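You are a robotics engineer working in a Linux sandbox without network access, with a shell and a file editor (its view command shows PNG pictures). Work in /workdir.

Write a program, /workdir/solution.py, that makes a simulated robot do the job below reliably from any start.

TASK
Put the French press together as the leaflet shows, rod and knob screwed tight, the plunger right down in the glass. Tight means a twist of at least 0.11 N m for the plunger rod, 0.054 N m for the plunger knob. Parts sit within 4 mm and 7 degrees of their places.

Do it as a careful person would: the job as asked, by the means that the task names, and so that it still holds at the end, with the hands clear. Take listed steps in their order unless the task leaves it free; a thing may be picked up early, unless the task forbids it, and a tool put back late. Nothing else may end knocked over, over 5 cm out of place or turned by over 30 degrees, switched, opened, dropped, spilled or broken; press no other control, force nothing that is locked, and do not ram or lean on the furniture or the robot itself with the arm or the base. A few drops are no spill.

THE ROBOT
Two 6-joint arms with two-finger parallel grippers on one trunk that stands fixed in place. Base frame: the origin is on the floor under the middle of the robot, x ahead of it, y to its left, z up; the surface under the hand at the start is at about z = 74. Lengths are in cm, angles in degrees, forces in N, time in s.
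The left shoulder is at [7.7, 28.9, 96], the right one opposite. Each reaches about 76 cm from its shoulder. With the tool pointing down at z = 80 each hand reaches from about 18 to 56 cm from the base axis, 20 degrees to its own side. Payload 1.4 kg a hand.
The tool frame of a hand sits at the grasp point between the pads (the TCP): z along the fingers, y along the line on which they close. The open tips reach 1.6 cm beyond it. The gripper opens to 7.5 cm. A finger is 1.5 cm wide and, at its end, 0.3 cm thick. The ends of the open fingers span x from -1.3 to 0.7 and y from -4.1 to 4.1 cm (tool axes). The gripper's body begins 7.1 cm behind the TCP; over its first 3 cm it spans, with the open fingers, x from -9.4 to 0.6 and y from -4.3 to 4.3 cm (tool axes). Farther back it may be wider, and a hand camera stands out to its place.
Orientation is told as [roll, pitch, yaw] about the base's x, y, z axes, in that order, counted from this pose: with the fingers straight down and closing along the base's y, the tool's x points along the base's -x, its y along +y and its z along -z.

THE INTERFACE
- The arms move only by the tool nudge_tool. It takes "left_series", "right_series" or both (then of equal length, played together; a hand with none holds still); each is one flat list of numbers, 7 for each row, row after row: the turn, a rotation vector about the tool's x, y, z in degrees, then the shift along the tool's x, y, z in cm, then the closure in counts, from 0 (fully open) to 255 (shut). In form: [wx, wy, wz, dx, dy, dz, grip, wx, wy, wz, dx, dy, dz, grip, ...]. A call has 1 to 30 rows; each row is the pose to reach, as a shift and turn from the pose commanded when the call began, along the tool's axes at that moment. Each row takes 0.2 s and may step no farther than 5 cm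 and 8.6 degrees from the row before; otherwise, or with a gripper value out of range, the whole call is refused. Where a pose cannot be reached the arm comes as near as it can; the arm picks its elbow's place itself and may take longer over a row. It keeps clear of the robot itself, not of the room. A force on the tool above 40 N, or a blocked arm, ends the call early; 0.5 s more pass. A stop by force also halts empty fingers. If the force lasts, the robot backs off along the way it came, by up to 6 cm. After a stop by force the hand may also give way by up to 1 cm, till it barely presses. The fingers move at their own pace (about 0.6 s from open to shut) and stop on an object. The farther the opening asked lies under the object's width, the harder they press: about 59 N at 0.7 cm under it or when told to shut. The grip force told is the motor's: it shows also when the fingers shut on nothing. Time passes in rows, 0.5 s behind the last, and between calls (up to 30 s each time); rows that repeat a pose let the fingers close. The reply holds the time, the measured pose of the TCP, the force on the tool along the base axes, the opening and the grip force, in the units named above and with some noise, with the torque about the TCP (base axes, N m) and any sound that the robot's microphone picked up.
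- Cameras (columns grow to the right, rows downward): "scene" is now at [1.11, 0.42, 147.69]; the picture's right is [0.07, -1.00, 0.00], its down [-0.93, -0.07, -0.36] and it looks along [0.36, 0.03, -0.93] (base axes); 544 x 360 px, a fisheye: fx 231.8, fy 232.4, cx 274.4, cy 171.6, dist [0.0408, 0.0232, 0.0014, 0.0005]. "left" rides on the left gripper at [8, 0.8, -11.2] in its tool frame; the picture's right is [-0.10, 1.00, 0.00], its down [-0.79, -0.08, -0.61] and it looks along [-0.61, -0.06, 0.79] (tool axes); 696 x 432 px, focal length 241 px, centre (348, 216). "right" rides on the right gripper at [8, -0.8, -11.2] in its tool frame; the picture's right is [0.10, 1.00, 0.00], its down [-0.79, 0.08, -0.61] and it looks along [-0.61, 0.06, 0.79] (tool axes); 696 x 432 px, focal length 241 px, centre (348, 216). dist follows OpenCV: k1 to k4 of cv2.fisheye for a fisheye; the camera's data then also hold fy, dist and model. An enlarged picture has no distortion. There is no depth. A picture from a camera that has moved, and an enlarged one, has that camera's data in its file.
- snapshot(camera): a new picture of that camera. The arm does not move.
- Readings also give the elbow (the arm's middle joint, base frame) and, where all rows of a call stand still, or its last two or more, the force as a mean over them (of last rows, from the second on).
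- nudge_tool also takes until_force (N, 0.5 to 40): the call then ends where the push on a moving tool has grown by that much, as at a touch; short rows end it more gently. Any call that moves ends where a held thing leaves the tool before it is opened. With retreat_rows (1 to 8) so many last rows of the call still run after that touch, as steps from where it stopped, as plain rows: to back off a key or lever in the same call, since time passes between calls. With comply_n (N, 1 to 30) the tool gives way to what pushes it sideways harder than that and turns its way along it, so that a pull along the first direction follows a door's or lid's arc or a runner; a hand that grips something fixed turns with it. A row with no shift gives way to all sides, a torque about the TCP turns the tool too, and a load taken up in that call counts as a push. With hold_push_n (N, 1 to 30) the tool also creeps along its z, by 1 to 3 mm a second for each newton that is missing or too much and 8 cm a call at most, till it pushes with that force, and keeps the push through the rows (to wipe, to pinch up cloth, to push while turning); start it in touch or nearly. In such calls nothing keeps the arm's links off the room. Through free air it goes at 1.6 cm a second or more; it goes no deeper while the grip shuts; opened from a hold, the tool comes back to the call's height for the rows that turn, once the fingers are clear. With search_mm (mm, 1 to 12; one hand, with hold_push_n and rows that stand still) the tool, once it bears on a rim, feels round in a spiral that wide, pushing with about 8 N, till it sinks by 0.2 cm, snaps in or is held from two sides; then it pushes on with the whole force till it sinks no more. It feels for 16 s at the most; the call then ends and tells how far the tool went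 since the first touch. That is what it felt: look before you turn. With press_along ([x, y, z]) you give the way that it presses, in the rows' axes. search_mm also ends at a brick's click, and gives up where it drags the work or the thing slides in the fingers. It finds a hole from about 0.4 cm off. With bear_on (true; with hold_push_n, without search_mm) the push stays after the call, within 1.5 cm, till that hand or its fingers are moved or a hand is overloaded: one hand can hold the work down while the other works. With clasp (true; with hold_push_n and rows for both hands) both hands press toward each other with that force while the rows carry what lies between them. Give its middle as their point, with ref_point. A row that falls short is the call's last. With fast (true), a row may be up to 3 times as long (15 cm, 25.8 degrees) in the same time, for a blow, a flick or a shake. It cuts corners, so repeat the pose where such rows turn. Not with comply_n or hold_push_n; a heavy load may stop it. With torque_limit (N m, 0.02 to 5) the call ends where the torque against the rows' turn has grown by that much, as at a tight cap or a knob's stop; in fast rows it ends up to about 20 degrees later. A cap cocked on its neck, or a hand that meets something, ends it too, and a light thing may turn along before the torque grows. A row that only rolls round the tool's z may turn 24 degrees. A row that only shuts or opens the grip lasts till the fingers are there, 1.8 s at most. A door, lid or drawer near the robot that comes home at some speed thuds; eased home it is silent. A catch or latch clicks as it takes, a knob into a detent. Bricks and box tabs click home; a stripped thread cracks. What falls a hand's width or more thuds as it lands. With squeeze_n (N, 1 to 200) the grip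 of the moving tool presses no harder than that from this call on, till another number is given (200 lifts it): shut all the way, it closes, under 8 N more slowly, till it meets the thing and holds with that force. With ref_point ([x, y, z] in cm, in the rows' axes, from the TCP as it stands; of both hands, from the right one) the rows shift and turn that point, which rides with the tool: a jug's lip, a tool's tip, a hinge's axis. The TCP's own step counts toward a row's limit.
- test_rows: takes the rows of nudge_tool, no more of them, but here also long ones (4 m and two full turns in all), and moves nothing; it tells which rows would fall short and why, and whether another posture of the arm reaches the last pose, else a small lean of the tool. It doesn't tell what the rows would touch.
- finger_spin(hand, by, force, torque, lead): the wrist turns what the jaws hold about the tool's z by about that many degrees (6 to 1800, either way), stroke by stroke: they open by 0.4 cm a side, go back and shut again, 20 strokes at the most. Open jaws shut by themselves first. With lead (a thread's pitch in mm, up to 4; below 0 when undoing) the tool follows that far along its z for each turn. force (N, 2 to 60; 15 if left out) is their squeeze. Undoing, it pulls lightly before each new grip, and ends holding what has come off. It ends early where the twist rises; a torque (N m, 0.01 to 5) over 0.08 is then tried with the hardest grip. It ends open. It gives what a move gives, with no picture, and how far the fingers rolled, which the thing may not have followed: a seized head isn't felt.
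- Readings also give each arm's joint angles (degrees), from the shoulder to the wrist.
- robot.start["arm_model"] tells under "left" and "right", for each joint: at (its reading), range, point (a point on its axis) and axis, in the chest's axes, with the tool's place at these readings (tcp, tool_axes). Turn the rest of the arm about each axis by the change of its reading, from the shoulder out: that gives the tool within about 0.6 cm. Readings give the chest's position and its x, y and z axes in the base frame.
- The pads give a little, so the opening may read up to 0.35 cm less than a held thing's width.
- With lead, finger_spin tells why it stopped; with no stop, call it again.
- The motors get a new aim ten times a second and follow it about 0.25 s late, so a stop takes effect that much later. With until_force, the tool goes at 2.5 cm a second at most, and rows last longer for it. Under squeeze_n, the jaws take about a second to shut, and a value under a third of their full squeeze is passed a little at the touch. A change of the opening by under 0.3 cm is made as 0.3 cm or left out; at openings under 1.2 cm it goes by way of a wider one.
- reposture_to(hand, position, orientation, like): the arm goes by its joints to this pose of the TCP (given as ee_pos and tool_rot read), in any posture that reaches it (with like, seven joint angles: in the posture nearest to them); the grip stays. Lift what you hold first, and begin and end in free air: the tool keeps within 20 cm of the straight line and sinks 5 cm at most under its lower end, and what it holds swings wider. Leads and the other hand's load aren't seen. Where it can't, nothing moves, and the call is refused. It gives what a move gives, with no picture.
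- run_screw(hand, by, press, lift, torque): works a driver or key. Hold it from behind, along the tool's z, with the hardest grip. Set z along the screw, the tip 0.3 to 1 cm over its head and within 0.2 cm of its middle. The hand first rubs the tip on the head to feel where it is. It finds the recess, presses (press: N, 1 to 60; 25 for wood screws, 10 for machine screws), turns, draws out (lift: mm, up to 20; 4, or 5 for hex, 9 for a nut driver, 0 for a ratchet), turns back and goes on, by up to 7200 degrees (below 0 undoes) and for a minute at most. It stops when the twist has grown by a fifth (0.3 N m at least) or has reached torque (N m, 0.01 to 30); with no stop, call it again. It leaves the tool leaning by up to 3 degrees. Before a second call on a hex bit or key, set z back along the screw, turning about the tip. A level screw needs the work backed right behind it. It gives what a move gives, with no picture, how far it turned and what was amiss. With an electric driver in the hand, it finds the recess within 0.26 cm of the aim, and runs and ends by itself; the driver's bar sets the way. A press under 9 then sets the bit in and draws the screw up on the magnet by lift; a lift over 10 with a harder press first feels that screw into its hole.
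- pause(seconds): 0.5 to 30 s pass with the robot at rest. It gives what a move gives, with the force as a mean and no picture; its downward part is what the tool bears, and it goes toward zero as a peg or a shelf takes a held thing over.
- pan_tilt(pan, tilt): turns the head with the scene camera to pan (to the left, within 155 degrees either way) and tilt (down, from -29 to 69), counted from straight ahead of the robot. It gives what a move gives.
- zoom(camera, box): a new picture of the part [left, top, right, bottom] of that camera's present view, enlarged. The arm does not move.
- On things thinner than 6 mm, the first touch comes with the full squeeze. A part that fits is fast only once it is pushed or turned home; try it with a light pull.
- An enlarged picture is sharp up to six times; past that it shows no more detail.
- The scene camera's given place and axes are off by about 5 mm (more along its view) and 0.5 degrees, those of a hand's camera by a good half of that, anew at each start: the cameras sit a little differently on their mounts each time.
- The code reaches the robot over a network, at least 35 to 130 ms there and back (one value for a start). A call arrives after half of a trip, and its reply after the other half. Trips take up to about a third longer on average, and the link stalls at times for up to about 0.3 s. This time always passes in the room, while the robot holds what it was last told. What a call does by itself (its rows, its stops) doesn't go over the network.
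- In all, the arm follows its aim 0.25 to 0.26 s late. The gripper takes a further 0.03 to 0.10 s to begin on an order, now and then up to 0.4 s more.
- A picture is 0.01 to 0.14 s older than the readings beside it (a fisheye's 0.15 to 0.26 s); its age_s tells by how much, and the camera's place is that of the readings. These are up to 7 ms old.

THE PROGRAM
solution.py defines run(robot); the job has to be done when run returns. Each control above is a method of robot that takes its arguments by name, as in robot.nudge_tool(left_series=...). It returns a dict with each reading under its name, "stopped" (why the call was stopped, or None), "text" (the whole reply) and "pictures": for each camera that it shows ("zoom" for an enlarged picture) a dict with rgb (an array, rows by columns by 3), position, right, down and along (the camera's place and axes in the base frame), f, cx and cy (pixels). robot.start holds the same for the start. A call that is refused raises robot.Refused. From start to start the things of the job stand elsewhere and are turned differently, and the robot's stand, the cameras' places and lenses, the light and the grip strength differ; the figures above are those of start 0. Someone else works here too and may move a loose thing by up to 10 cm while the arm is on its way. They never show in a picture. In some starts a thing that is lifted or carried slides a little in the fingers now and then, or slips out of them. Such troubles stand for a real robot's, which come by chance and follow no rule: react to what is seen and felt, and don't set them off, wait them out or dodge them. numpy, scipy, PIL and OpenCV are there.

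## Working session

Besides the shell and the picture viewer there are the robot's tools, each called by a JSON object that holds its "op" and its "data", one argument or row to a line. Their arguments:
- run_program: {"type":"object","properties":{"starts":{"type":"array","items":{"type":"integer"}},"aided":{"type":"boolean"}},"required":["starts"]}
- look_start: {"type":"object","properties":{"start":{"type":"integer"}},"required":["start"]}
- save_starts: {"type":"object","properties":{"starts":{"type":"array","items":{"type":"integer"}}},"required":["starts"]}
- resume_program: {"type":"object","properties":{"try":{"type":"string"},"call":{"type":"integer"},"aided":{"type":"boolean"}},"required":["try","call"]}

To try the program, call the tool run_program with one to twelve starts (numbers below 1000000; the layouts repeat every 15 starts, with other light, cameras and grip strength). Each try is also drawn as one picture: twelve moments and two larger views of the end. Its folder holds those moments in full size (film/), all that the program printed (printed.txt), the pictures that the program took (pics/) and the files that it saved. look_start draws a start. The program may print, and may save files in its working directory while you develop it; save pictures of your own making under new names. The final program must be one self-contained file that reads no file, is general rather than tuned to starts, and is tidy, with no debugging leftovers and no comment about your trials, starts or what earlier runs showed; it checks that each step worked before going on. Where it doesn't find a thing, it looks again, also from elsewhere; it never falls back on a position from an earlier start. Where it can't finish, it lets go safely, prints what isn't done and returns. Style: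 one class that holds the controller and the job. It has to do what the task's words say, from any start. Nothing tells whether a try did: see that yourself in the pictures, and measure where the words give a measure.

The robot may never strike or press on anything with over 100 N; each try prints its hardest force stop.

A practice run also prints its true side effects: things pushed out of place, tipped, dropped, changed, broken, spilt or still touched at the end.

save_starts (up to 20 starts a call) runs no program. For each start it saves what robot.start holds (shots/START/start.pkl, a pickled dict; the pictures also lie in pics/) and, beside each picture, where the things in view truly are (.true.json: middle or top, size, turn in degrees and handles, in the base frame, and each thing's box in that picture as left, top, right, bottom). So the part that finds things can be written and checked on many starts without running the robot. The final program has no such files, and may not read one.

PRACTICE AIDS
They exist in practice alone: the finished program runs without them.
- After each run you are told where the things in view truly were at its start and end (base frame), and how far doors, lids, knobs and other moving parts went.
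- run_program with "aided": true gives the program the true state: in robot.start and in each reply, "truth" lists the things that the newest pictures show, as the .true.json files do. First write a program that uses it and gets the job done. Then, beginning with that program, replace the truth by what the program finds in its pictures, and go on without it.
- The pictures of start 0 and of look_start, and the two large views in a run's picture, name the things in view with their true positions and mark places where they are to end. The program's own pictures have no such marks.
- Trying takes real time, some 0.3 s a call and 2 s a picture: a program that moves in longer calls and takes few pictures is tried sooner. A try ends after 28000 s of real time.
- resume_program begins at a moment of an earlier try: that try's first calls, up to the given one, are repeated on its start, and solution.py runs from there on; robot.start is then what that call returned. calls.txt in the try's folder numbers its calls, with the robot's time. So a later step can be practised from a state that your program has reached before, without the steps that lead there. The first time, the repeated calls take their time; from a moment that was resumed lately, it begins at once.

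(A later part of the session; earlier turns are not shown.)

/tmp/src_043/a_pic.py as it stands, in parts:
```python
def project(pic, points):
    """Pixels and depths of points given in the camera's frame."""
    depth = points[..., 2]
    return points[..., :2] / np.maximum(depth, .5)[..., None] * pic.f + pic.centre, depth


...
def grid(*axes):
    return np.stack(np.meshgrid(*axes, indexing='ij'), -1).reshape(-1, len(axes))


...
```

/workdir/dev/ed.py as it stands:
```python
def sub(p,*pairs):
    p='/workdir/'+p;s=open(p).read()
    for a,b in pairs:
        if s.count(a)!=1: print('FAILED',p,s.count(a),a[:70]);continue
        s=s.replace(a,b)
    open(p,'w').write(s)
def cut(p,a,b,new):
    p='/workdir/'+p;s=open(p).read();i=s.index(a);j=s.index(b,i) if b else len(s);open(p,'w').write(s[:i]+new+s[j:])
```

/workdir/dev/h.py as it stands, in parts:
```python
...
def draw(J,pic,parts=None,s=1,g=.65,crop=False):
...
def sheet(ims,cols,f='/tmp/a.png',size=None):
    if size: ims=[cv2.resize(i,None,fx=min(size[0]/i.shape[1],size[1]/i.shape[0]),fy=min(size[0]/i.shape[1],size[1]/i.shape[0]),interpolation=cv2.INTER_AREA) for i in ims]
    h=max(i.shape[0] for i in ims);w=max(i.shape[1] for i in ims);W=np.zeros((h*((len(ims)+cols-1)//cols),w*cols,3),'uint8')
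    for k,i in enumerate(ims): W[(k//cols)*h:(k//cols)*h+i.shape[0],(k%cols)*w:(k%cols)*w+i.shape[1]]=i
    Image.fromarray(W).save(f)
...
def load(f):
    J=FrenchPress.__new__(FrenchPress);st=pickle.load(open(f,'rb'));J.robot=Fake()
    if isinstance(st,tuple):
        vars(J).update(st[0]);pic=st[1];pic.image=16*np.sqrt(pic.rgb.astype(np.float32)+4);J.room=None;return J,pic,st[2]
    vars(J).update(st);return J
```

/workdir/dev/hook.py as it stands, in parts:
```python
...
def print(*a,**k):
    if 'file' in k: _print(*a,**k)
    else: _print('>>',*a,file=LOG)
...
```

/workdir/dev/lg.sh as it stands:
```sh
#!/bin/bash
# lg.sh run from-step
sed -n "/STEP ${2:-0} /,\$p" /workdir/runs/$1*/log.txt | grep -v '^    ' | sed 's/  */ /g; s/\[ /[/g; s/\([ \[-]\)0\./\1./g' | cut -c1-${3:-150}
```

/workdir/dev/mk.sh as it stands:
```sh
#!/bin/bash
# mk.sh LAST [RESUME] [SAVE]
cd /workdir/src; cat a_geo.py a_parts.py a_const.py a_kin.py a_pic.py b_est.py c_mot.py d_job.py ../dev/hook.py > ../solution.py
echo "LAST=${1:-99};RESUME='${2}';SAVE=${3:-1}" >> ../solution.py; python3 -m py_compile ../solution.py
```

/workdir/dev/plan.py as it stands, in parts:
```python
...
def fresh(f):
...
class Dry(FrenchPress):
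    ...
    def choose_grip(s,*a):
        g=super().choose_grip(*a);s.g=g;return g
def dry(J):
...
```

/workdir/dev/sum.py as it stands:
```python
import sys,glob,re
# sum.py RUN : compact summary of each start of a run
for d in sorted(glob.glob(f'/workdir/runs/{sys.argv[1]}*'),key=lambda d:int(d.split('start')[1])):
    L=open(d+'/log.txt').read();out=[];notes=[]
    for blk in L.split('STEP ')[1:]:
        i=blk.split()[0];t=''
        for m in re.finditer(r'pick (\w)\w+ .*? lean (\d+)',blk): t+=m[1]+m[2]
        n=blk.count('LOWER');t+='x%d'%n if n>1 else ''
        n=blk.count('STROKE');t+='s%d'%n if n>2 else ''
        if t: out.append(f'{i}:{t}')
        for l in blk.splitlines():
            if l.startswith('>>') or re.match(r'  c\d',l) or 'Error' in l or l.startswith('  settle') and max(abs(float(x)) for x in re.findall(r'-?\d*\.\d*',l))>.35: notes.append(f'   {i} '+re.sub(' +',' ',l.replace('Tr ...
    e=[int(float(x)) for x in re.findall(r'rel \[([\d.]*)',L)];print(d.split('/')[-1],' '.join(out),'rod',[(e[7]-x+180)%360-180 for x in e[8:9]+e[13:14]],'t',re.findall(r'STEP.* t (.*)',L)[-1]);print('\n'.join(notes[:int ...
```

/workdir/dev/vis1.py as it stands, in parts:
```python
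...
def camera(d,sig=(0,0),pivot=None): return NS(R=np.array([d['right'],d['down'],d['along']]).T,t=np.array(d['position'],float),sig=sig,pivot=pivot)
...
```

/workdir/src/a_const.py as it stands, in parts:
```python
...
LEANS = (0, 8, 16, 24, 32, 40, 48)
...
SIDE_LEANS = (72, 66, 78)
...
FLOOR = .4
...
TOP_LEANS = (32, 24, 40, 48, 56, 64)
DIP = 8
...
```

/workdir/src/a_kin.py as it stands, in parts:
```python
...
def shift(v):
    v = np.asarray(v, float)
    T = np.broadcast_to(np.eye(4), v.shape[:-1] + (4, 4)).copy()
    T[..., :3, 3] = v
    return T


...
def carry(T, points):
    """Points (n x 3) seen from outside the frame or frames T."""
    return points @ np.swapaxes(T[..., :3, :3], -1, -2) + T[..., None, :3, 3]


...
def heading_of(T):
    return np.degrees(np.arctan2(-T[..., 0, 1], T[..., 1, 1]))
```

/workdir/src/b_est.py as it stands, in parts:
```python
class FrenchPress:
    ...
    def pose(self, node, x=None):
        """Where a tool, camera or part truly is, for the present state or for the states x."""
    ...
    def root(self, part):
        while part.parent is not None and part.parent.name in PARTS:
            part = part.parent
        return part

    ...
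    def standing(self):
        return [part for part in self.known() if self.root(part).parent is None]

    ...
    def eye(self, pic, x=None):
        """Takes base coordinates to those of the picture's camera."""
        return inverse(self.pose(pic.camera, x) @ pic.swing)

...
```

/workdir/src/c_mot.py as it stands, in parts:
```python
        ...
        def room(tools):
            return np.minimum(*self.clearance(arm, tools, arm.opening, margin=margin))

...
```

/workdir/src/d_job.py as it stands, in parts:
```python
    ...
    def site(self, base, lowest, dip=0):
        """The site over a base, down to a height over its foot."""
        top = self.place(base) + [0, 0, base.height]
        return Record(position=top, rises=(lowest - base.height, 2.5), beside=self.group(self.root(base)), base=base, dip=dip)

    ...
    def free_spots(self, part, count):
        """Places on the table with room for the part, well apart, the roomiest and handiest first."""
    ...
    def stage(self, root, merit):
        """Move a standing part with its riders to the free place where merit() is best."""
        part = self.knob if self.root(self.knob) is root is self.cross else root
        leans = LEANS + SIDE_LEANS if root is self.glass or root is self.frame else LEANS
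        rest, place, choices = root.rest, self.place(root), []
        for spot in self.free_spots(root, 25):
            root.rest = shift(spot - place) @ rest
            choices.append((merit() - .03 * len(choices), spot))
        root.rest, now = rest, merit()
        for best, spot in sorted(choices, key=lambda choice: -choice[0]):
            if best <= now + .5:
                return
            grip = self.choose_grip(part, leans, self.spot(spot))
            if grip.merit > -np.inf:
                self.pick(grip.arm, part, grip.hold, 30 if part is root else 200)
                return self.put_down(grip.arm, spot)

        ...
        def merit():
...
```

```bash
cd /workdir; grep -E "pick|PUT" runs/045_start9/log.txt | tail -5 | cut -c1-100; cat > /tmp/t5.py <<'E'
import sys;sys.argv=sys.argv[:1];__name__='x'
exec(open('/workdir/dev/plan.py').read())
J=fresh('/workdir/runs/045_start9/s01.pkl');print(dry(J))
print({p.name:J.place(p)[:2].round() for p in J.standing() if p.parent is None},J.handle)
pl=lambda:J.choose_grip(J.knob,TOP_LEANS,J.site(J.glass,FLOOR,DIP)).merit
fr=lambda:J.choose_grip(J.glass,SIDE_LEANS,J.site(J.frame,FLOOR,DIP)).merit
print(pl(),fr())
rest,place=J.glass.rest,J.place(J.glass)
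for spot in J.free_spots(J.glass,25):
    J.glass.rest=shift(spot-place)@rest;a,b=pl(),fr();J.glass.rest=rest
    print(spot[:2],'%.1f %.1f %.1f'%(a,b,J.choose_grip(J.glass,LEANS+SIDE_LEANS,J.spot(spot)).merit),end=' | ')
E
python3 /tmp/t5.py
```

```text
 pick right plunger knob lean 32 q [ 12.  42. 103.   3.  89.  -2.]
 pick right glass beaker lean 40 q [13. 48. 74. 18. 89. -1.]
 PUT glass beaker [27. 12. 74.]
 pick left plunger knob lean 32 q [53. 25. 84. 39. 90.  0.]
 pick right glass beaker lean 72 q [ 55.  31. 137. -58.  64.  -9.]
cro:r24 ->(35,-6) sil:l0/7 spa:l8/6 gol:l0/7 spi:l0/7 rod:l24/8[19] turn:r202 turn:l75 gua:r8/7 lid:r8/7 bus:r0/6 kno:r32/7[22] turn:r180 FAIL the plunger knob is out of reach
{'cross plate': array([35., -6.]), 'glass beaker': array([ 63., -16.]), 'press frame': array([49.,  9.])} 0
-inf 8.434919548760583
[28. 10.] 8.4 8.4 5.8 | [52. -9.] 6.6 8.6 5.8 | [ 28. -22.] 8.0 8.3 5.4 | [ 49. -16.] 7.3 8.4 5.8 | [ 38. -23.] 8.0 8.6 5.8 | [ 33. -23.] 8.2 8.6 5.7 | [ 45. -20.] 7.9 8.4 5.8 | [33.  9.] 8.2 8.4 5.8 | [26. 15.] 8.4 8.1 5.8 | [ 54. -14.] 6.5 8.6 5.8 | [ 43. -25.] 8.0 8.5 5.8 | [57. -7.] 5.7 8.5 5.8 | [ 30. -27.] 8.1 8.6 5.5 | [ 50. -21.] 7.4 8.5 5.8 | [27.  5.] 8.3 8.4 5.8 | [ 35. -28.] 8.1 8.6 5.7 | [ 40. -29.] 8.0 8.6 5.8 | [ 55. -19.] 6.6 8.6 5.8 | [ 48. -26.] 7.5 8.4 5.8 | [ 59. -12.] 5.7 8.6 5.8 | [ 27. -17.] 8.1 7.5 5.5 | [26. 20.] 8.0 8.4 5.5 | [ 27. -31.] 7.7 8.6 5.3 | [49. -5.] 6.8 8.4 5.8 | [ 32. -32.] 8.1 8.6 5.5 | 
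```

```bash
cd /workdir; cat > /tmp/t5.py <<'E'
import sys;sys.argv=sys.argv[:1];__name__='x'
exec(open('/workdir/dev/plan.py').read())
o=Dry.stage
def st(s,root,merit):
    print('stage',root.name,merit(),len(s.free_spots(root,25)));o(s,root,merit);print(' ->',s.place(root))
Dry.stage=st
J=fresh('/workdir/runs/045_start9/s01.pkl');print(dry(J))
print(J.room.gaps.shape,J.room.wall)
E
python3 /tmp/t5.py
```

```text
stage cross plate -inf 25
 -> [35. -6. 74.]
stage glass beaker -11.565080451239417 25
 -> [ 62.51 -16.26  74.  ]
stage cross plate -inf 25
 -> [35. -6. 74.]
cro:r24 ->(35,-6) sil:l0/7 spa:l8/6 gol:l0/7 spi:l0/7 rod:l24/8[19] turn:r202 turn:l75 gua:r8/7 lid:r8/7 bus:r0/6 kno:r32/7[22] turn:r180 FAIL the plunger knob is out of reach
(101, 121, 60) 48.0
```

```bash
cd /workdir; python3 - <<'E'
exec(open('/workdir/dev/ed.py').read())
sub('src/d_job.py',
("        rest, place, choices = root.rest, self.place(root), []","        rest, place, now, choices = root.rest, self.place(root), merit(), []"),
("        root.rest, now = rest, merit()\n","        root.rest = rest\n"))
E
python3 dev/plan.py runs/045_start{4,5,6,7,8,9}/s01.pkl runs/042_start{1,2,3}/s01.pkl; dev/mk.sh 99
```

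```text
045_start4 cro:l48 ->(35,2) sil:l0/7 spa:l0/7 gol:l0/8 spi:l0/8 rod:l24/8[25] turn:l202 turn:r68 gua:r24/7 lid:r24/7 bus:l8/8 kno:r24/8[15] turn:l195 kno:r48/7 bea:r78/8 2s
045_start5 cro:l0 ->(33,1) sil:l24/6 spa:l24/5 gol:l0/7 spi:l0/8 rod:l40/7[23] turn:l202 turn:l68 gua:r24/6 lid:r16/7 bus:l8/6 kno:r16/7[15] turn:l180 kno:r56/7 bea:r72/8 2s
045_start6 cro:r0 ->(35,-2) sil:l0/6 spa:l0/7 gol:l0/7 spi:l0/7 rod:l24/8[22] turn:r202 turn:l60 gua:l32/6 lid:r24/7 bus:r32/6 kno:r16/9[21] turn:r158 bea:r48 ->(36,-26) kno:r32/8 bea:l72/8 5s
045_start7 cro:l32 ->(35,-2) sil:l0/7 spa:l0/7 gol:l0/7 spi:l0/8 rod:l16/9[20] turn:r202 turn:l82 gua:r48/5 lid:r16/7 bus:r8/7 kno:r16/9[20] turn:r158 bea:r40 ->(36,-27) kno:r32/8 bea:r72/8 6s
045_start8 cro:r0 ->(35,0) sil:l0/7 spa:l0/7 gol:l0/7 spi:l0/7 rod:l16/9[24] turn:l202 turn:l45 gua:r16/7 lid:r16/7 bus:r40/4 kno:l32/6[21] turn:l150 kno:r32/8 bea:r66/7 2s
045_start9 cro:r24 ->(35,-6) sil:l0/7 spa:l8/6 gol:l0/7 spi:l0/7 rod:l24/8[19] turn:r202 turn:l75 gua:r8/7 lid:r8/7 bus:r0/6 kno:r32/7[22] turn:r180 bea:r40 ->(28,10) kno:l32/8 bea:r72/9 6s
042_start1 cro:r32 ->(36,1) sil:l0/7 spa:l0/7 gol:l0/8 spi:l0/8 rod:l16/9[25] turn:l202 turn:l75 gua:r24/7 lid:l16/7 bus:r16/7 kno:r24/8[16] turn:l165 kno:l56/7 bea:l72/9 2s
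042_start2 cro:l0 ->(35,-2) sil:l24/5 spa:l24/6 gol:l0/7 spi:l0/7 rod:l48/6[22] turn:r202 turn:l82 gua:r16/7 lid:r48/4 bus:r8/8 kno:l16/8[18] turn:r158 kno:r64/6 bea:r72/8 2s
042_start3 cro:r24 ->(28,-2) sil:l0/6 spa:l0/6 gol:l0/7 spi:l0/7 rod:l32/7[24] turn:l202 turn:l60 gua:r8/8 lid:r8/8 bus:r0/7 kno:l16/9[24] turn:r202 kno:r48/7 bea:r72/9 2s
```

{"op": "run_program", "data": {
  "starts": [10,11,12,13,14],
  "aided": true
}}

```text
start 10: the program ran to its end; ended at 1162 s after 513 calls; force stops 0; side effects: none; picture: runs/047_start10/film.png
truly, at the start (base frame, cm): press frame middle [55.7, -9.3, 78.4], turned -7.0 degrees; glass beaker middle [49.9, -40.1, 80.1], turned -23.0 degrees; cross plate middle [51.4, -27.3, 75.8], turned -152.0 degrees; silver mesh middle [45.0, 16.2, 76.2], turned -99.0 degrees; red spacer middle [43.6, 7.3, 76.2], turned -99.0 degrees; gold mesh middle [36.1, 17.7, 76.2], turned -99.0 degrees; spiral plate middle [34.7, 8.8, 76.3], turned -99.0 degrees; splash guard middle [40.5, -16.3, 75.2], turned -141.0 degrees; copper lid middle [26.3, -36.9, 75.3], turned 20.0 degrees; guide bush middle [57.6, -20.6, 74.4], turned -33.0 degrees; plunger rod middle [50.7, 10.8, 83.1], turned 171.0 degrees; plunger knob middle [37.7, -5.0, 75.5], turned -50.0 degrees; price sign middle [28.0, -57.0, 77.0], turned -86.0 degrees; drying board middle [42.3, 12.1, 75.3], turned -99.0 degrees; slate middle [44.0, -56.0, 74.7], turned -90.0 degrees
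truly, at the end (base frame, cm): press frame middle [55.7, -9.3, 78.4], turned -7.0 degrees; glass beaker middle [49.9, -40.1, 80.1], turned -23.0 degrees; copper lid middle [33.1, 0.1, 80.7], turned 140.0 degrees; guide bush middle [51.8, -14.7, 74.4], turned -30.0 degrees; plunger knob middle [37.7, -5.0, 75.5], turned -50.0 degrees; price sign middle [28.0, -57.0, 77.0], turned -86.0 degrees; slate middle [44.0, -56.0, 74.7], turned -90.0 degrees; drying board middle [42.3, 12.1, 75.3], turned -99.0 degrees
failed at step 11 <run_path>.Trouble: it went wrong 5 times

start 11: the program ran to its end; ended at 1821 s after 825 calls; force stops 0; side effects: none; picture: runs/047_start11/film.png
truly, at the start (base frame, cm): press frame middle [49.7, -11.2, 78.4], turned 177.0 degrees; glass beaker middle [45.6, -43.5, 80.1], turned -40.0 degrees; cross plate middle [60.6, 1.9, 75.8], turned -124.0 degrees; silver mesh middle [52.9, 24.6, 76.2], turned -86.0 degrees; red spacer middle [53.5, 15.6, 76.2], turned -86.0 degrees; gold mesh middle [43.9, 24.0, 76.2], turned -86.0 degrees; spiral plate middle [44.5, 15.0, 76.3], turned -86.0 degrees; splash guard middle [59.3, -30.7, 75.2], turned -2.0 degrees; copper lid middle [71.7, -32.5, 75.3], turned 19.0 degrees; plunger rod middle [59.7, 20.6, 83.1], turned -176.0 degrees; plunger knob middle [43.2, -1.0, 75.5], turned 168.0 degrees; price sign middle [43.0, -57.0, 77.0], turned -86.0 degrees; drying board middle [51.2, 20.0, 75.3], turned -86.0 degrees; slate middle [59.0, -56.0, 74.7], turned -90.0 degrees
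truly, at the end (base frame, cm): press frame middle [49.9, -11.1, 78.4], turned -180.0 degrees; glass beaker middle [52.3, -11.1, 80.5], turned -40.0 degrees; gold mesh middle [52.4, -11.1, 76.6], turned 160.0 degrees; spiral plate middle [52.3, -11.1, 77.1], turned 169.0 degrees; splash guard middle [52.4, -11.0, 86.6], turned -30.0 degrees; copper lid middle [52.4, -11.0, 88.2], turned -8.0 degrees; guide bush middle [52.4, -11.1, 90.0], turned 52.0 degrees; plunger rod middle [52.4, -11.0, 85.7], turned 119.0 degrees; plunger knob middle [52.4, -11.0, 94.7], turned -167.0 degrees; price sign middle [43.0, -57.0, 77.0], turned -86.0 degrees; drying board middle [51.2, 20.0, 75.3], turned -86.0 degrees

start 12: the program ran to its end; ended at 1967 s after 864 calls; force stops 0; side effects: none; picture: runs/047_start12/film.png
truly, at the start (base frame, cm): press frame middle [38.2, -17.8, 78.4], turned 124.0 degrees; glass beaker middle [53.0, -27.1, 80.1], turned 115.0 degrees; cross plate middle [48.7, 25.4, 75.8], turned 169.0 degrees; silver mesh middle [48.6, 12.7, 76.2], turned -72.0 degrees; red spacer middle [51.3, 4.1, 76.2], turned -72.0 degrees; gold mesh middle [40.0, 9.9, 76.2], turned -72.0 degrees; spiral plate middle [42.8, 1.3, 76.3], turned -72.0 degrees; splash guard middle [48.3, -38.8, 75.2], turned 0.0 degrees; copper lid middle [21.4, 2.3, 75.3], turned 54.0 degrees; plunger rod middle [56.1, 10.4, 83.1], turned -162.0 degrees; plunger knob middle [31.2, -35.7, 75.5], turned 15.0 degrees; drying board middle [48.0, 7.8, 75.3], turned -72.0 degrees; slate middle [44.0, -56.0, 74.7], turned -90.0 degrees
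truly, at the end (base frame, cm): press frame middle [38.6, -18.3, 78.4], turned 124.0 degrees; glass beaker middle [39.9, -20.4, 80.5], turned 112.0 degrees; splash guard middle [39.9, -20.3, 86.6], turned -12.0 degrees; copper lid middle [39.9, -20.4, 88.2], turned -121.0 degrees; guide bush middle [39.9, -20.4, 90.0], turned 158.0 degrees; plunger rod middle [39.9, -20.4, 85.7], turned 148.0 degrees; plunger knob middle [39.9, -20.4, 94.7], turned 98.0 degrees; price sign middle [28.0, -57.0, 77.0], turned -86.0 degrees; slate middle [44.0, -56.0, 74.7], turned -90.0 degrees; drying board middle [48.0, 7.8, 75.3], turned -72.0 degrees

start 13: the program ran to its end; ended at 1818 s after 775 calls; force stops 0; side effects: none; picture: runs/047_start13/film.png
truly, at the start (base frame, cm): press frame middle [50.7, 3.9, 78.4], turned -69.0 degrees; glass beaker middle [57.0, -11.2, 80.1], turned 154.0 degrees; cross plate middle [47.5, -14.9, 75.8], turned 7.0 degrees; silver mesh middle [50.2, 31.7, 76.2], turned -78.0 degrees; red spacer middle [52.0, 22.9, 76.2], turned -78.0 degrees; gold mesh middle [41.3, 29.9, 76.2], turned -78.0 degrees; spiral plate middle [43.1, 21.1, 76.3], turned -78.0 degrees; splash guard middle [29.6, -14.3, 75.2], turned -2.0 degrees; copper lid middle [35.1, 1.3, 75.3], turned -17.0 degrees; guide bush middle [52.8, -28.8, 74.4], turned -96.0 degrees; plunger rod middle [57.4, 28.6, 83.1], turned -168.0 degrees; plunger knob middle [42.7, -7.4, 75.5], turned 160.0 degrees; price sign middle [28.0, -47.0, 77.0], turned -86.0 degrees; slate middle [44.0, -46.0, 74.7], turned -90.0 degrees; drying board middle [49.1, 26.9, 75.3], turned -78.0 degrees
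truly, at the end (base frame, cm): press frame middle [50.9, 3.9, 78.4], turned -73.0 degrees; glass beaker middle [50.2, 6.1, 80.5], turned 133.0 degrees; splash guard middle [50.2, 6.1, 86.6], turned 29.0 degrees; copper lid middle [50.2, 6.1, 88.2], turned -129.0 degrees; guide bush middle [50.2, 6.1, 90.0], turned -109.0 degrees; plunger rod middle [50.2, 6.1, 85.7], turned 105.0 degrees; plunger knob middle [50.2, 6.1, 94.7], turned 148.0 degrees; price sign middle [28.0, -47.0, 77.0], turned -86.0 degrees; slate middle [44.0, -46.0, 74.7], turned -90.0 degrees; drying board middle [49.1, 26.9, 75.3], turned -78.0 degrees

start 14: the program ran to its end; ended at 2628 s after 1101 calls; force stops 0; side effects: none; picture: runs/047_start14/film.png
truly, at the start (base frame, cm): press frame middle [40.3, -23.8, 78.4], turned -50.0 degrees; glass beaker middle [52.1, -6.2, 80.1], turned -161.0 degrees; cross plate middle [41.2, 2.8, 75.8], turned -14.0 degrees; silver mesh middle [39.8, 25.9, 76.2], turned -95.0 degrees; red spacer middle [39.1, 16.9, 76.2], turned -95.0 degrees; gold mesh middle [30.8, 26.6, 76.2], turned -95.0 degrees; spiral plate middle [30.1, 17.6, 76.3], turned -95.0 degrees; splash guard middle [27.9, -45.3, 75.2], turned 130.0 degrees; copper lid middle [29.7, -6.7, 75.3], turned 129.0 degrees; guide bush middle [59.3, -19.9, 74.4], turned -119.0 degrees; plunger rod middle [45.9, 20.9, 83.1], turned 175.0 degrees; plunger knob middle [29.3, -30.2, 75.5], turned -51.0 degrees; drying board middle [37.4, 21.6, 75.3], turned -95.0 degrees
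truly, at the end (base frame, cm): press frame middle [40.4, -23.7, 78.4], turned -55.0 degrees; glass beaker middle [39.0, -21.8, 80.5], turned 172.0 degrees; splash guard middle [39.1, -21.8, 86.6], turned 162.0 degrees; copper lid middle [39.1, -21.8, 88.2], turned 67.0 degrees; guide bush middle [39.1, -21.8, 90.0], turned 150.0 degrees; plunger rod middle [39.0, -21.8, 85.7], turned 123.0 degrees; plunger knob middle [39.0, -21.8, 94.7], turned 28.0 degrees; price sign middle [28.0, -57.0, 77.0], turned -86.0 degrees; drying board middle [37.5, 21.5, 75.3], turned -95.0 degrees; slate middle [44.0, -56.0, 74.7], turned -90.0 degrees
```

```bash
cd /workdir; python3 dev/sum.py 047 14; grep -H SEATS runs/047*/log.txt | cut -c10-100
```

```text
047_start10 1:r0 2:l0 3:l0 4:l0x2 5:l0 6:l16 7:s11 9:r16x2 10:r16 11:r24 rod [-4] t 1063.4
   11 >> Trouble: the guide bush is not where it was.
   11 >> Trouble: the guide bush is out of reach.
   11 >> Trouble: the guide bush is out of reach.
   11 >> Trouble: the guide bush is out of reach.
   11 >> Trouble: the guide bush is out of reach.
047_start11 1:l40 2:l0 3:l0 4:l0 5:l0 6:l32 7:s13 9:r16 10:r48 11:r0 12:r16 13:s17 15:r40 16:r72 rod [18, 21] t 1805.7

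047_start12 1:l0l0 2:l0 3:l16 4:l0 5:l0x2 6:l32 7:s11 9:r16 10:l0 11:r16x7 12:r16 13:s15 15:r56x2 16:l72 rod [20, 30] t 1947.4
   1 >> Trouble: the cross plate is not where it was.
   16  settle [ 0.12 -0.13 0.4 ] 2
   16  settle [ 0.34 -0.28 1.15] 5
047_start13 1:r0 2:l0 3:l0 4:l0 5:l0 6:l24 7:s12 9:r8 10:r8 11:r8 12:l16 13:s13 15:r64x2 16:l72 rod [15, 26] t 1799.1
   6  settle [ 0.05 -0.04 0.36] 1
047_start14 1:l0 2:l0 3:l0x3 4:l0x3 5:l0 6:l16 7:s11 9:r16 10:l8 11:r32x3 12:r16 13:s15 15:r64x40 16:l72 rod [18, 29] t 2608.3
   15 >> Trouble: the cross plate does not go onto the glass beaker.
   15 >> Trouble: the cross plate does not go onto the glass beaker.
   15 >> Trouble: the cross plate does not go onto the glass beaker.
start11/log.txt:  SEATS [-0.19  0.07  0.12  0.07  0.23]
start12/log.txt:  SEATS [ 0.02  0.07 -0.73  0.09  0.04]
start13/log.txt:  SEATS [-0.05 -0.01  0.01 -0.    0.19]
start14/log.txt:  SEATS [-0.    0.04  0.03  0.04  0.1 ]
```

```bash
cd /workdir; dev/lg.sh 047_start14 15 180 | head -32; dev/lg.sh 047_start14 15 180 | grep LOWER | awk '{printf "%s|", $0}' | sed 's/ LOWER//g' | cut -c1-1500
```

```text
STEP 15 call 696 t 1666.5
 pick right plunger knob lean 64 q [51. -4. 140. -20. 95. 3.]
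 o226 c701 r f240 rod74 bus83 kno63 gla70 | .5 .25
 settle [-.15 -.09 -.25] 2
 o227 c705 r f240 rod70 bus81 kno66 gla75 | .1 .05
 o228 c713 r f240 gla75 | .1 .06 load [.06 .03 .04] E[-.1 .18 .11]
 o229 c713 r f240 rod75 kno63 | .0 .00 load [.21 -.15 -.08] E[.09 .04 .04]
 width 2.57 53.6
 o230 c716 r f240 | .0 .00 load [. . .] E[.21 -.1 -.05]
 o231 c716 r f240 rod81 kno69 | .0 .00 load [.09 .16 -. ] E[.3 .04 -.05]
 o232 c721 l f900 gla61 | .2 .07 load [. . -.] E[.2 .06 -.14]
 o233 c721 s f1342 cro82 sil81 red85 gol77 spi72 rod92 gua80 lid64 bus79 gla60 fra77 | .7 .37 load [-.41 .02 .43] E[-.15 .09 .29]
 o234 c721 r f474 rod81 kno74 | .0 .01 load [.53 .25 -.09] E[.3 .3 .21]
 o235 c728 l f904 gla53 | .1 .04 load [-. -. .] E[.15 .29 .17]
 o236 c728 s f1344 cro78 sil79 red83 gol77 spi73 rod90 gua77 lid65 bus83 gla58 fra84 | .3 .17 load [-.57 -.19 .28] E[-.34 .13 .43]
 o237 c728 r f474 rod84 kno74 | .0 .01 load [.68 .29 -.12] E[.26 .38 .33]
 LOWER [.2 . ] [.24 .19 -.36]
 o238 c735 l f891 gla61 | .0 .00 load [-.21 .09 . ] E[.01 .23 .41]
 o239 c735 s f1342 cro77 sil80 red82 gol77 spi73 rod92 gua79 lid65 bus81 gla50 fra80 | .1 .06 load [-.58 -.23 .14] E[-.5 .03 .53]
 o240 c735 r f475 rod81 kno71 | .1 .02 load [-.01 . .02] E[-.51 .03 .55]
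 o241 c741 l f910 gla55 | .5 .11 load [-. . .] E[-.62 -. .61]
 o242 c741 s f1344 cro79 sil79 red85 gol77 spi74 rod88 gua81 lid64 bus79 gla49 fra85 | .0 .03 load [.06 .09 -.02] E[-.56 .08 .59]
 o243 c741 r f444 rod83 kno66 | .1 .07 load [.03 -. -.03] E[-.54 .08 .56]
 LOWER [.2 . ] [1.43 .7 .92]
 LOWER [.4 . ] [-.36 .08 -.33]
 LOWER [. .] [1.56 .79 .9 ]
 o244 c752 l f895 gla59 | .2 .04 load [-.2 .11 -. ] E[-.94 .1 .52]
 o245 c752 s f1342 cro74 sil79 red87 gol78 spi73 rod90 gua80 lid66 bus82 gla63 fra82 | .1 .06 load [.61 -.02 -.04] E[-.34 .07 .49]
 o246 c752 r f452 rod80 kno72 | .1 .04 load [.01 -. -.01] E[-.33 .07 .48]
 o247 c759 l f900 gla56 | .5 .09 load [-. -. .] E[-.46 .03 .53]
 o248 c759 s f1344 cro78 sil80 red86 gol77 spi76 rod88 gua84 lid63 bus78 gla63 fra85 | .1 .06 load [.05 . -. ] E[-.4 .03 .52]
 o249 c759 r f462 rod82 kno69 | .1 .04 load [.01 -. -. ] E[-.4 .03 .52]
 [.2 . ] [.24 .19 -.36]| [.2 . ] [1.43 .7 .92]| [.4 . ] [-.36 .08 -.33]| [. .] [1.56 .79 .9 ]| [.2 .2] [1.49 .95 .91]| [.2 -.2] [1.72 .68 .88]| [.58 . ] [.86 .22 .96]| [-.18 . ] [1.68 .87 .9 ]| [.42 .28] [1.37 .96 .93]| [-.02 .28] [1.8 1.1 .91]| [-.02 -.28] [1.71 .64 .93]| [.42 -.28] [1.5 .44 .94]| [.2 . ] [1.54 .76 .93]| [.2 . ] [1.47 -.12 .97]| [.4 . ] [.04 .2 -.29]| [. .] [1.77 .87 .98]| [.2 .2] [1.62 .98 1. ]| [.2 -.2] [1.64 .66 1.02]| [.58 . ] [1.23 .7 1.03]| [-.18 . ] [1.87 .94 .99]| [.42 .28] [1.51 .89 1.03]| [-.02 .28] [1.63 1.08 1.02]| [-.02 -.28] [2.19 .69 1. ]| [.42 -.28] [1.71 .41 1.02]| [.2 . ] [1.74 .75 1.04]| [.2 . ] [1.76 .82 1.11]| [.4 . ] [1.92 .9 1.03]| [. .] [2.11 1.02 1.06]| [.2 .2] [1.72 1.03 1.16]| [.2 -.2] [1.94 .89 1.09]| [.58 . ] [1.45 .77 1.13]| [-.18 . ] [2.22 1.16 1.07]| [.42 .28] [1.64 1.05 1.19]| [-.02 .28] [1.93 1.17 1.18]| [-.02 -.28] [1.95 .79 1.17]| [.42 -.28] [1.96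 .73 1.17]| [.2 . ] [2.02 1.08 1.17]| [.2 . ] [1.57 .75 1.25]| [.4 . ] [.31 .4 -.03]| [. .] [-.19 .2 -1.12]| [.2 . ] [-.21 -.03 -.7 ]|
```

```bash
cd /workdir; cat > /tmp/t2.py <<'E'
exec(open('/workdir/dev/h.py').read())
ims=[]
for k in (232,233,234):
    J,pic,parts=load(f'/workdir/runs/047_start14/o{k:03d}.pkl')
    print(k,J.place(J.cross),J.place(J.glass),J.place(J.left),heading_of(J.pose(J.left)),J.place(J.left.camera))
    ims.append(draw(J,pic))
sheet(ims,3,size=(520,400))
E
python3 /tmp/t2.py
```

```text
232 [51.95 -6.01 88.08] [51.98 -6.08 74.  ] [21.99 28.96 98.06] 0.002265938479770643 [ 14.29  29.94 109.04]
233 [51.95 -6.01 88.08] [51.98 -6.08 74.  ] [22.05 28.96 98.09] 0.01102189175354163 [ 14.31  29.94 109.04]
234 [51.54 -6.03 88.51] [51.97 -6.12 74.  ] [22.09 28.96 98.08] -0.05709360708220211 [ 14.35  29.94 109.03]
```

View /tmp/a.png

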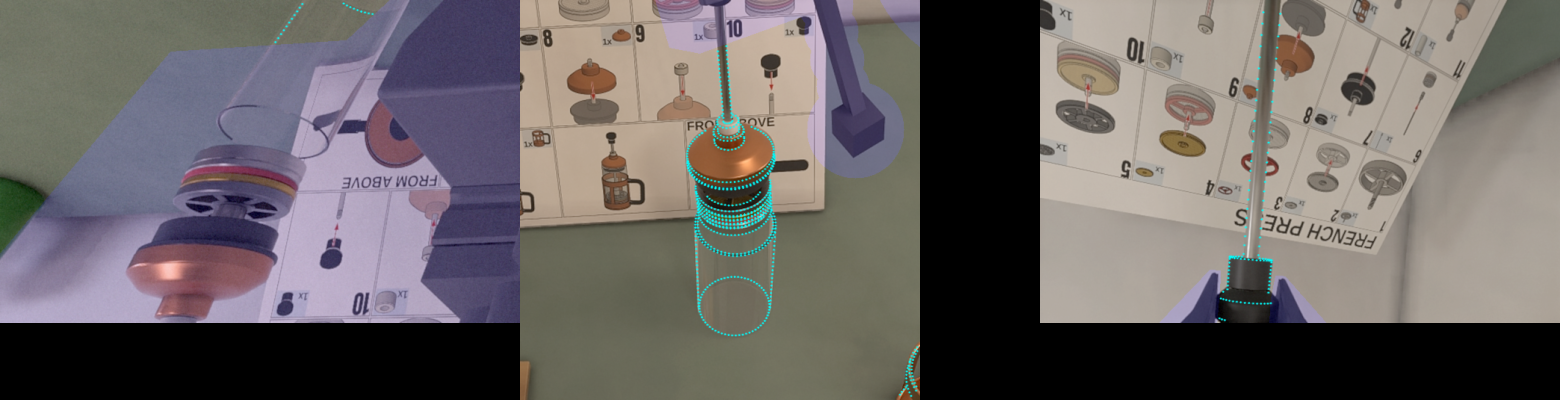

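```bash
cd /workdir; cat > /tmp/t2.py <<'E'
exec(open('/workdir/dev/h.py').read())
ims=[];seen=set()
for f in sorted(glob.glob('/workdir/runs/047_start14/o*.pkl'))[:90]:
    J,pic,parts=load(f)
    if pic.f<300 and pic.camera is not J.scene:
        a=pic.camera.parent;key=(a.opening>7,a.opening<1)
        if key in seen or not any(key): continue
        seen.add(key);im=draw(J,pic).copy()
        T=J.eye(pic)@J.pose(a)
        for box,c in ((grid([-1,1.9],[-4.7,4.7],[-6.4,-8.5]),(255,0,0)),(grid([-1,1.2],[-3.2,3.2],[-6.4,-13]),(0,255,0))):
            cv2.polylines(im,[cv2.convexHull(project(pic,carry(T,box))[0].astype(np.int32))],True,c,1)
        ims.append(im)
sheet(ims,2)
E
python3 /tmp/t2.py
```

```text
(no output)
```

View /tmp/a.png

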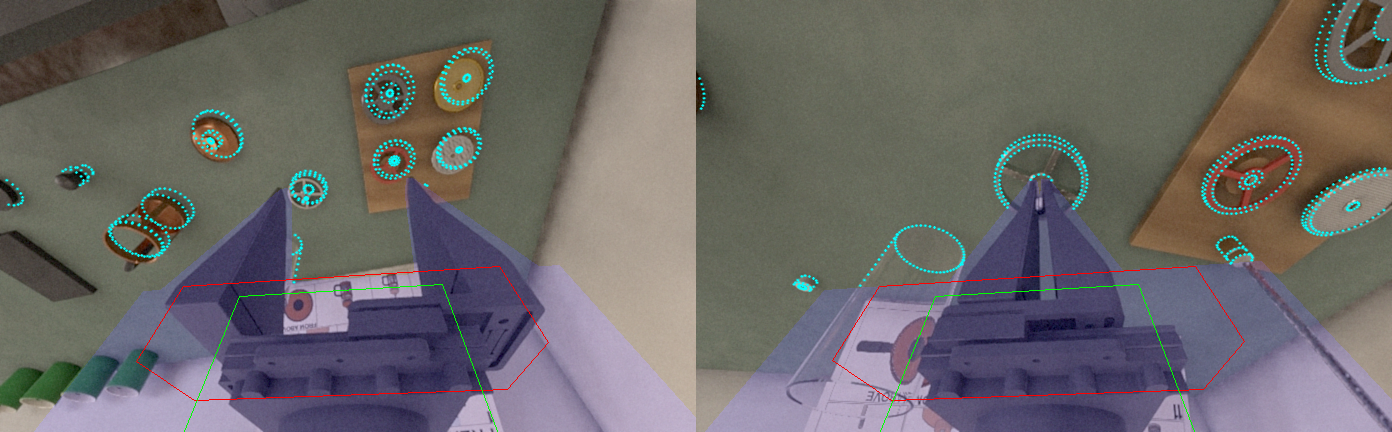

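```bash
cd /workdir; for r in 047_start10 045_start5 047_start11 047_start13; do sed -n '/STEP 7 /,/STEP 9 /p' runs/$r/log.txt | sed 's/  */ /g' | grep -E "STROKE|err" | tail -5 | sed 's/err.*rel/rel/' | tr '\n' '|' | cut -c1-330; echo; done; c=$(grep "STEP 8" runs/047_start10/log.txt | awk '{print $4}'); awk -v c=$c '{n=substr($1,2)+0; if (n>c+8 && n<c+24) print}' runs/047_start10/send.txt | sed 's/  */ /g; s/\([ \[-]\)0\./\1./g' | cut -c1-140
```

```text
 STROKE l 202.5 12 True [ 0.1 0.1 -0.11] h 2.71| STROKE l 45 12 True [-0.01 -0.18 -0.04] h 2.64| rel [347.0, 104.0]| STROKE r 30 21 False [-0.74 0.24 -0.01] h 2.55| rel [351.0, 113.0]|

 STROKE l 202.5 12 False [-0.1 -0.12 -0.1 ] h 2.92| STROKE l 202.5 12 True [ 0.09 0.06 -0.13] h 2.85| rel [140.0, 179.0]| STROKE r 30 21 False [-0.88 -0. -0.13] h 2.55| rel [165.0, 166.0]|

 STROKE r 180.0 12 True [ 0.02 0.15 -0.09] h 2.81| STROKE r 45 12 True [0.02 0.07 0.01] h 2.78| rel [10.0, 307.0]| STROKE r 30 21 False [-0.82 0.08 0.07] h 2.55| rel [352.0, 337.0]|

 STROKE r 202.5 12 True [ 0.04 0.22 -0.03] h 2.69| STROKE r 45 12 True [0.1 0.22 0.01] h 2.63| rel [64.0, 331.0]| STROKE l 30 21 False [ 0.59 0.09 -0.05] h 2.55| rel [49.0, 358.0]|

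c361 r n5 dq [ 2.51 2.46 -.6 -4.89 .78 3.7 ] lag [ .02 .78 -.74 -.14 .76 .13] F [-1. -.7 1.2] z 78.95 w 3.38
c364 r n5 dq [ 2.6 2.07 -.75 -3.88 1.32 3.5 ] lag [ .02 .84 -.71 -.36 .81 .12] F [-.2 -1.2 1. ] z 78.25 w 3.38
c365 r n10 dq [-.18 -.05 .17 -.71 .48 .3 ] lag [-.16 .11 -.46 .58 .03 -.51] F [-.4 .5 -1. ] z 78.21 w 3.38
c366 r n10 dq [ .24 -.18 . 1.1 -.11 -.6 ] lag [-.29 .25 -.54 .04 .01 -.13] F [-.6 -.6 -.3] z 78.18 w 3.38
c367 r n10 dq [-.05 .18 -.29 -.79 -.09 .4 ] lag [-.29 .13 -.33 .47 .04 -.36] F [ .6 1. -.6] z 78.31 w 3.38
c368 r n10 dq [-.02 -.26 .43 .41 .11 -.1 ] lag [-.29 .34 -.66 .31 -.08 -.34] F [-.6 .6 -1.2] z 78.23 w 3.38
c369 r n2 dq [ .03 . -.01 .09 -.01 . ] lag [-.32 .34 -.65 .22 -.07 -.34] F [-.6 -.7 .9] z 78.22 w 1.49
c370 r n11 dq [ .07 .3 .01 1.3 .61 -.6 ] lag [-.35 5.54 2.84 8.78 10.13 .18] F [ .5 .2 18.3] z 77.75 w 1.49
c371 r n12 dq [ 8.09 -4.41 17.26 -33.42 25.11 35. ] lag [-.15 5.42 3.16 17.71 4.68 .67] F [ 1. -.5 18. ] z 77.58 w 1.49
c372 r n13 dq [-.22 -.23 -.38 -1.2 -.1 .1 ] lag [-.22 .56 -.19 1.56 .03 -.48] F [ .5 -.4 .7] z 78.21 w 1.49
c373 r n2 dq [ .05 -.01 .05 .48 .09 . ] lag [-.27 .56 -.23 1.08 -.05 -.48] F [.2 . .6] z 78.06 w 3.38
```

```bash
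cd /workdir; ls; ls src dev; wc -l src/*.py; ls runs | tail -20
```

```text
__pycache__
dev
lay.py
pics
runs
shots
solution.py
src
start0
dev:
an3.py
cal.pkl
ed.py
ex1.py
ex10.py
ex11.py
ex2.py
ex3.py
ex4.py
ex5.py
ex6.py
ex7.py
ex8.py
ex9.py
h.py
hook.py
kin0.py
lg.sh
lib0.py
lib1.py
mk.sh
mkx.sh
mont.py
mot1.py
plan.py
pnp0.py
sh.py
sum.py
t.py
t1.py
t2.py
t3.py
t4.py
t5.py
t6.py
t7.py
t8.py
u1.py
u2.py
u3.py
u4.py
v1.py
v2.py
v3.py
v4.py
v5.py
vis0.py
vis1.py
w1.py
w2.py
x1.py
x_sock.py

src:
a_const.py
a_geo.py
a_kin.py
a_parts.py
a_pic.py
b_est.py
c_mot.py
d_job.py
   26 src/a_const.py
   22 src/a_geo.py
  177 src/a_kin.py
   50 src/a_parts.py
  152 src/a_pic.py
  329 src/b_est.py
  389 src/c_mot.py
  622 src/d_job.py
 1767 total
041_start3
041_start4
042_start1
042_start2
042_start3
042_start4
043_start4
044_start1
045_start4
045_start5
045_start6
045_start7
045_start8
045_start9
046_start5
047_start10
047_start11
047_start12
047_start13
047_start14
```

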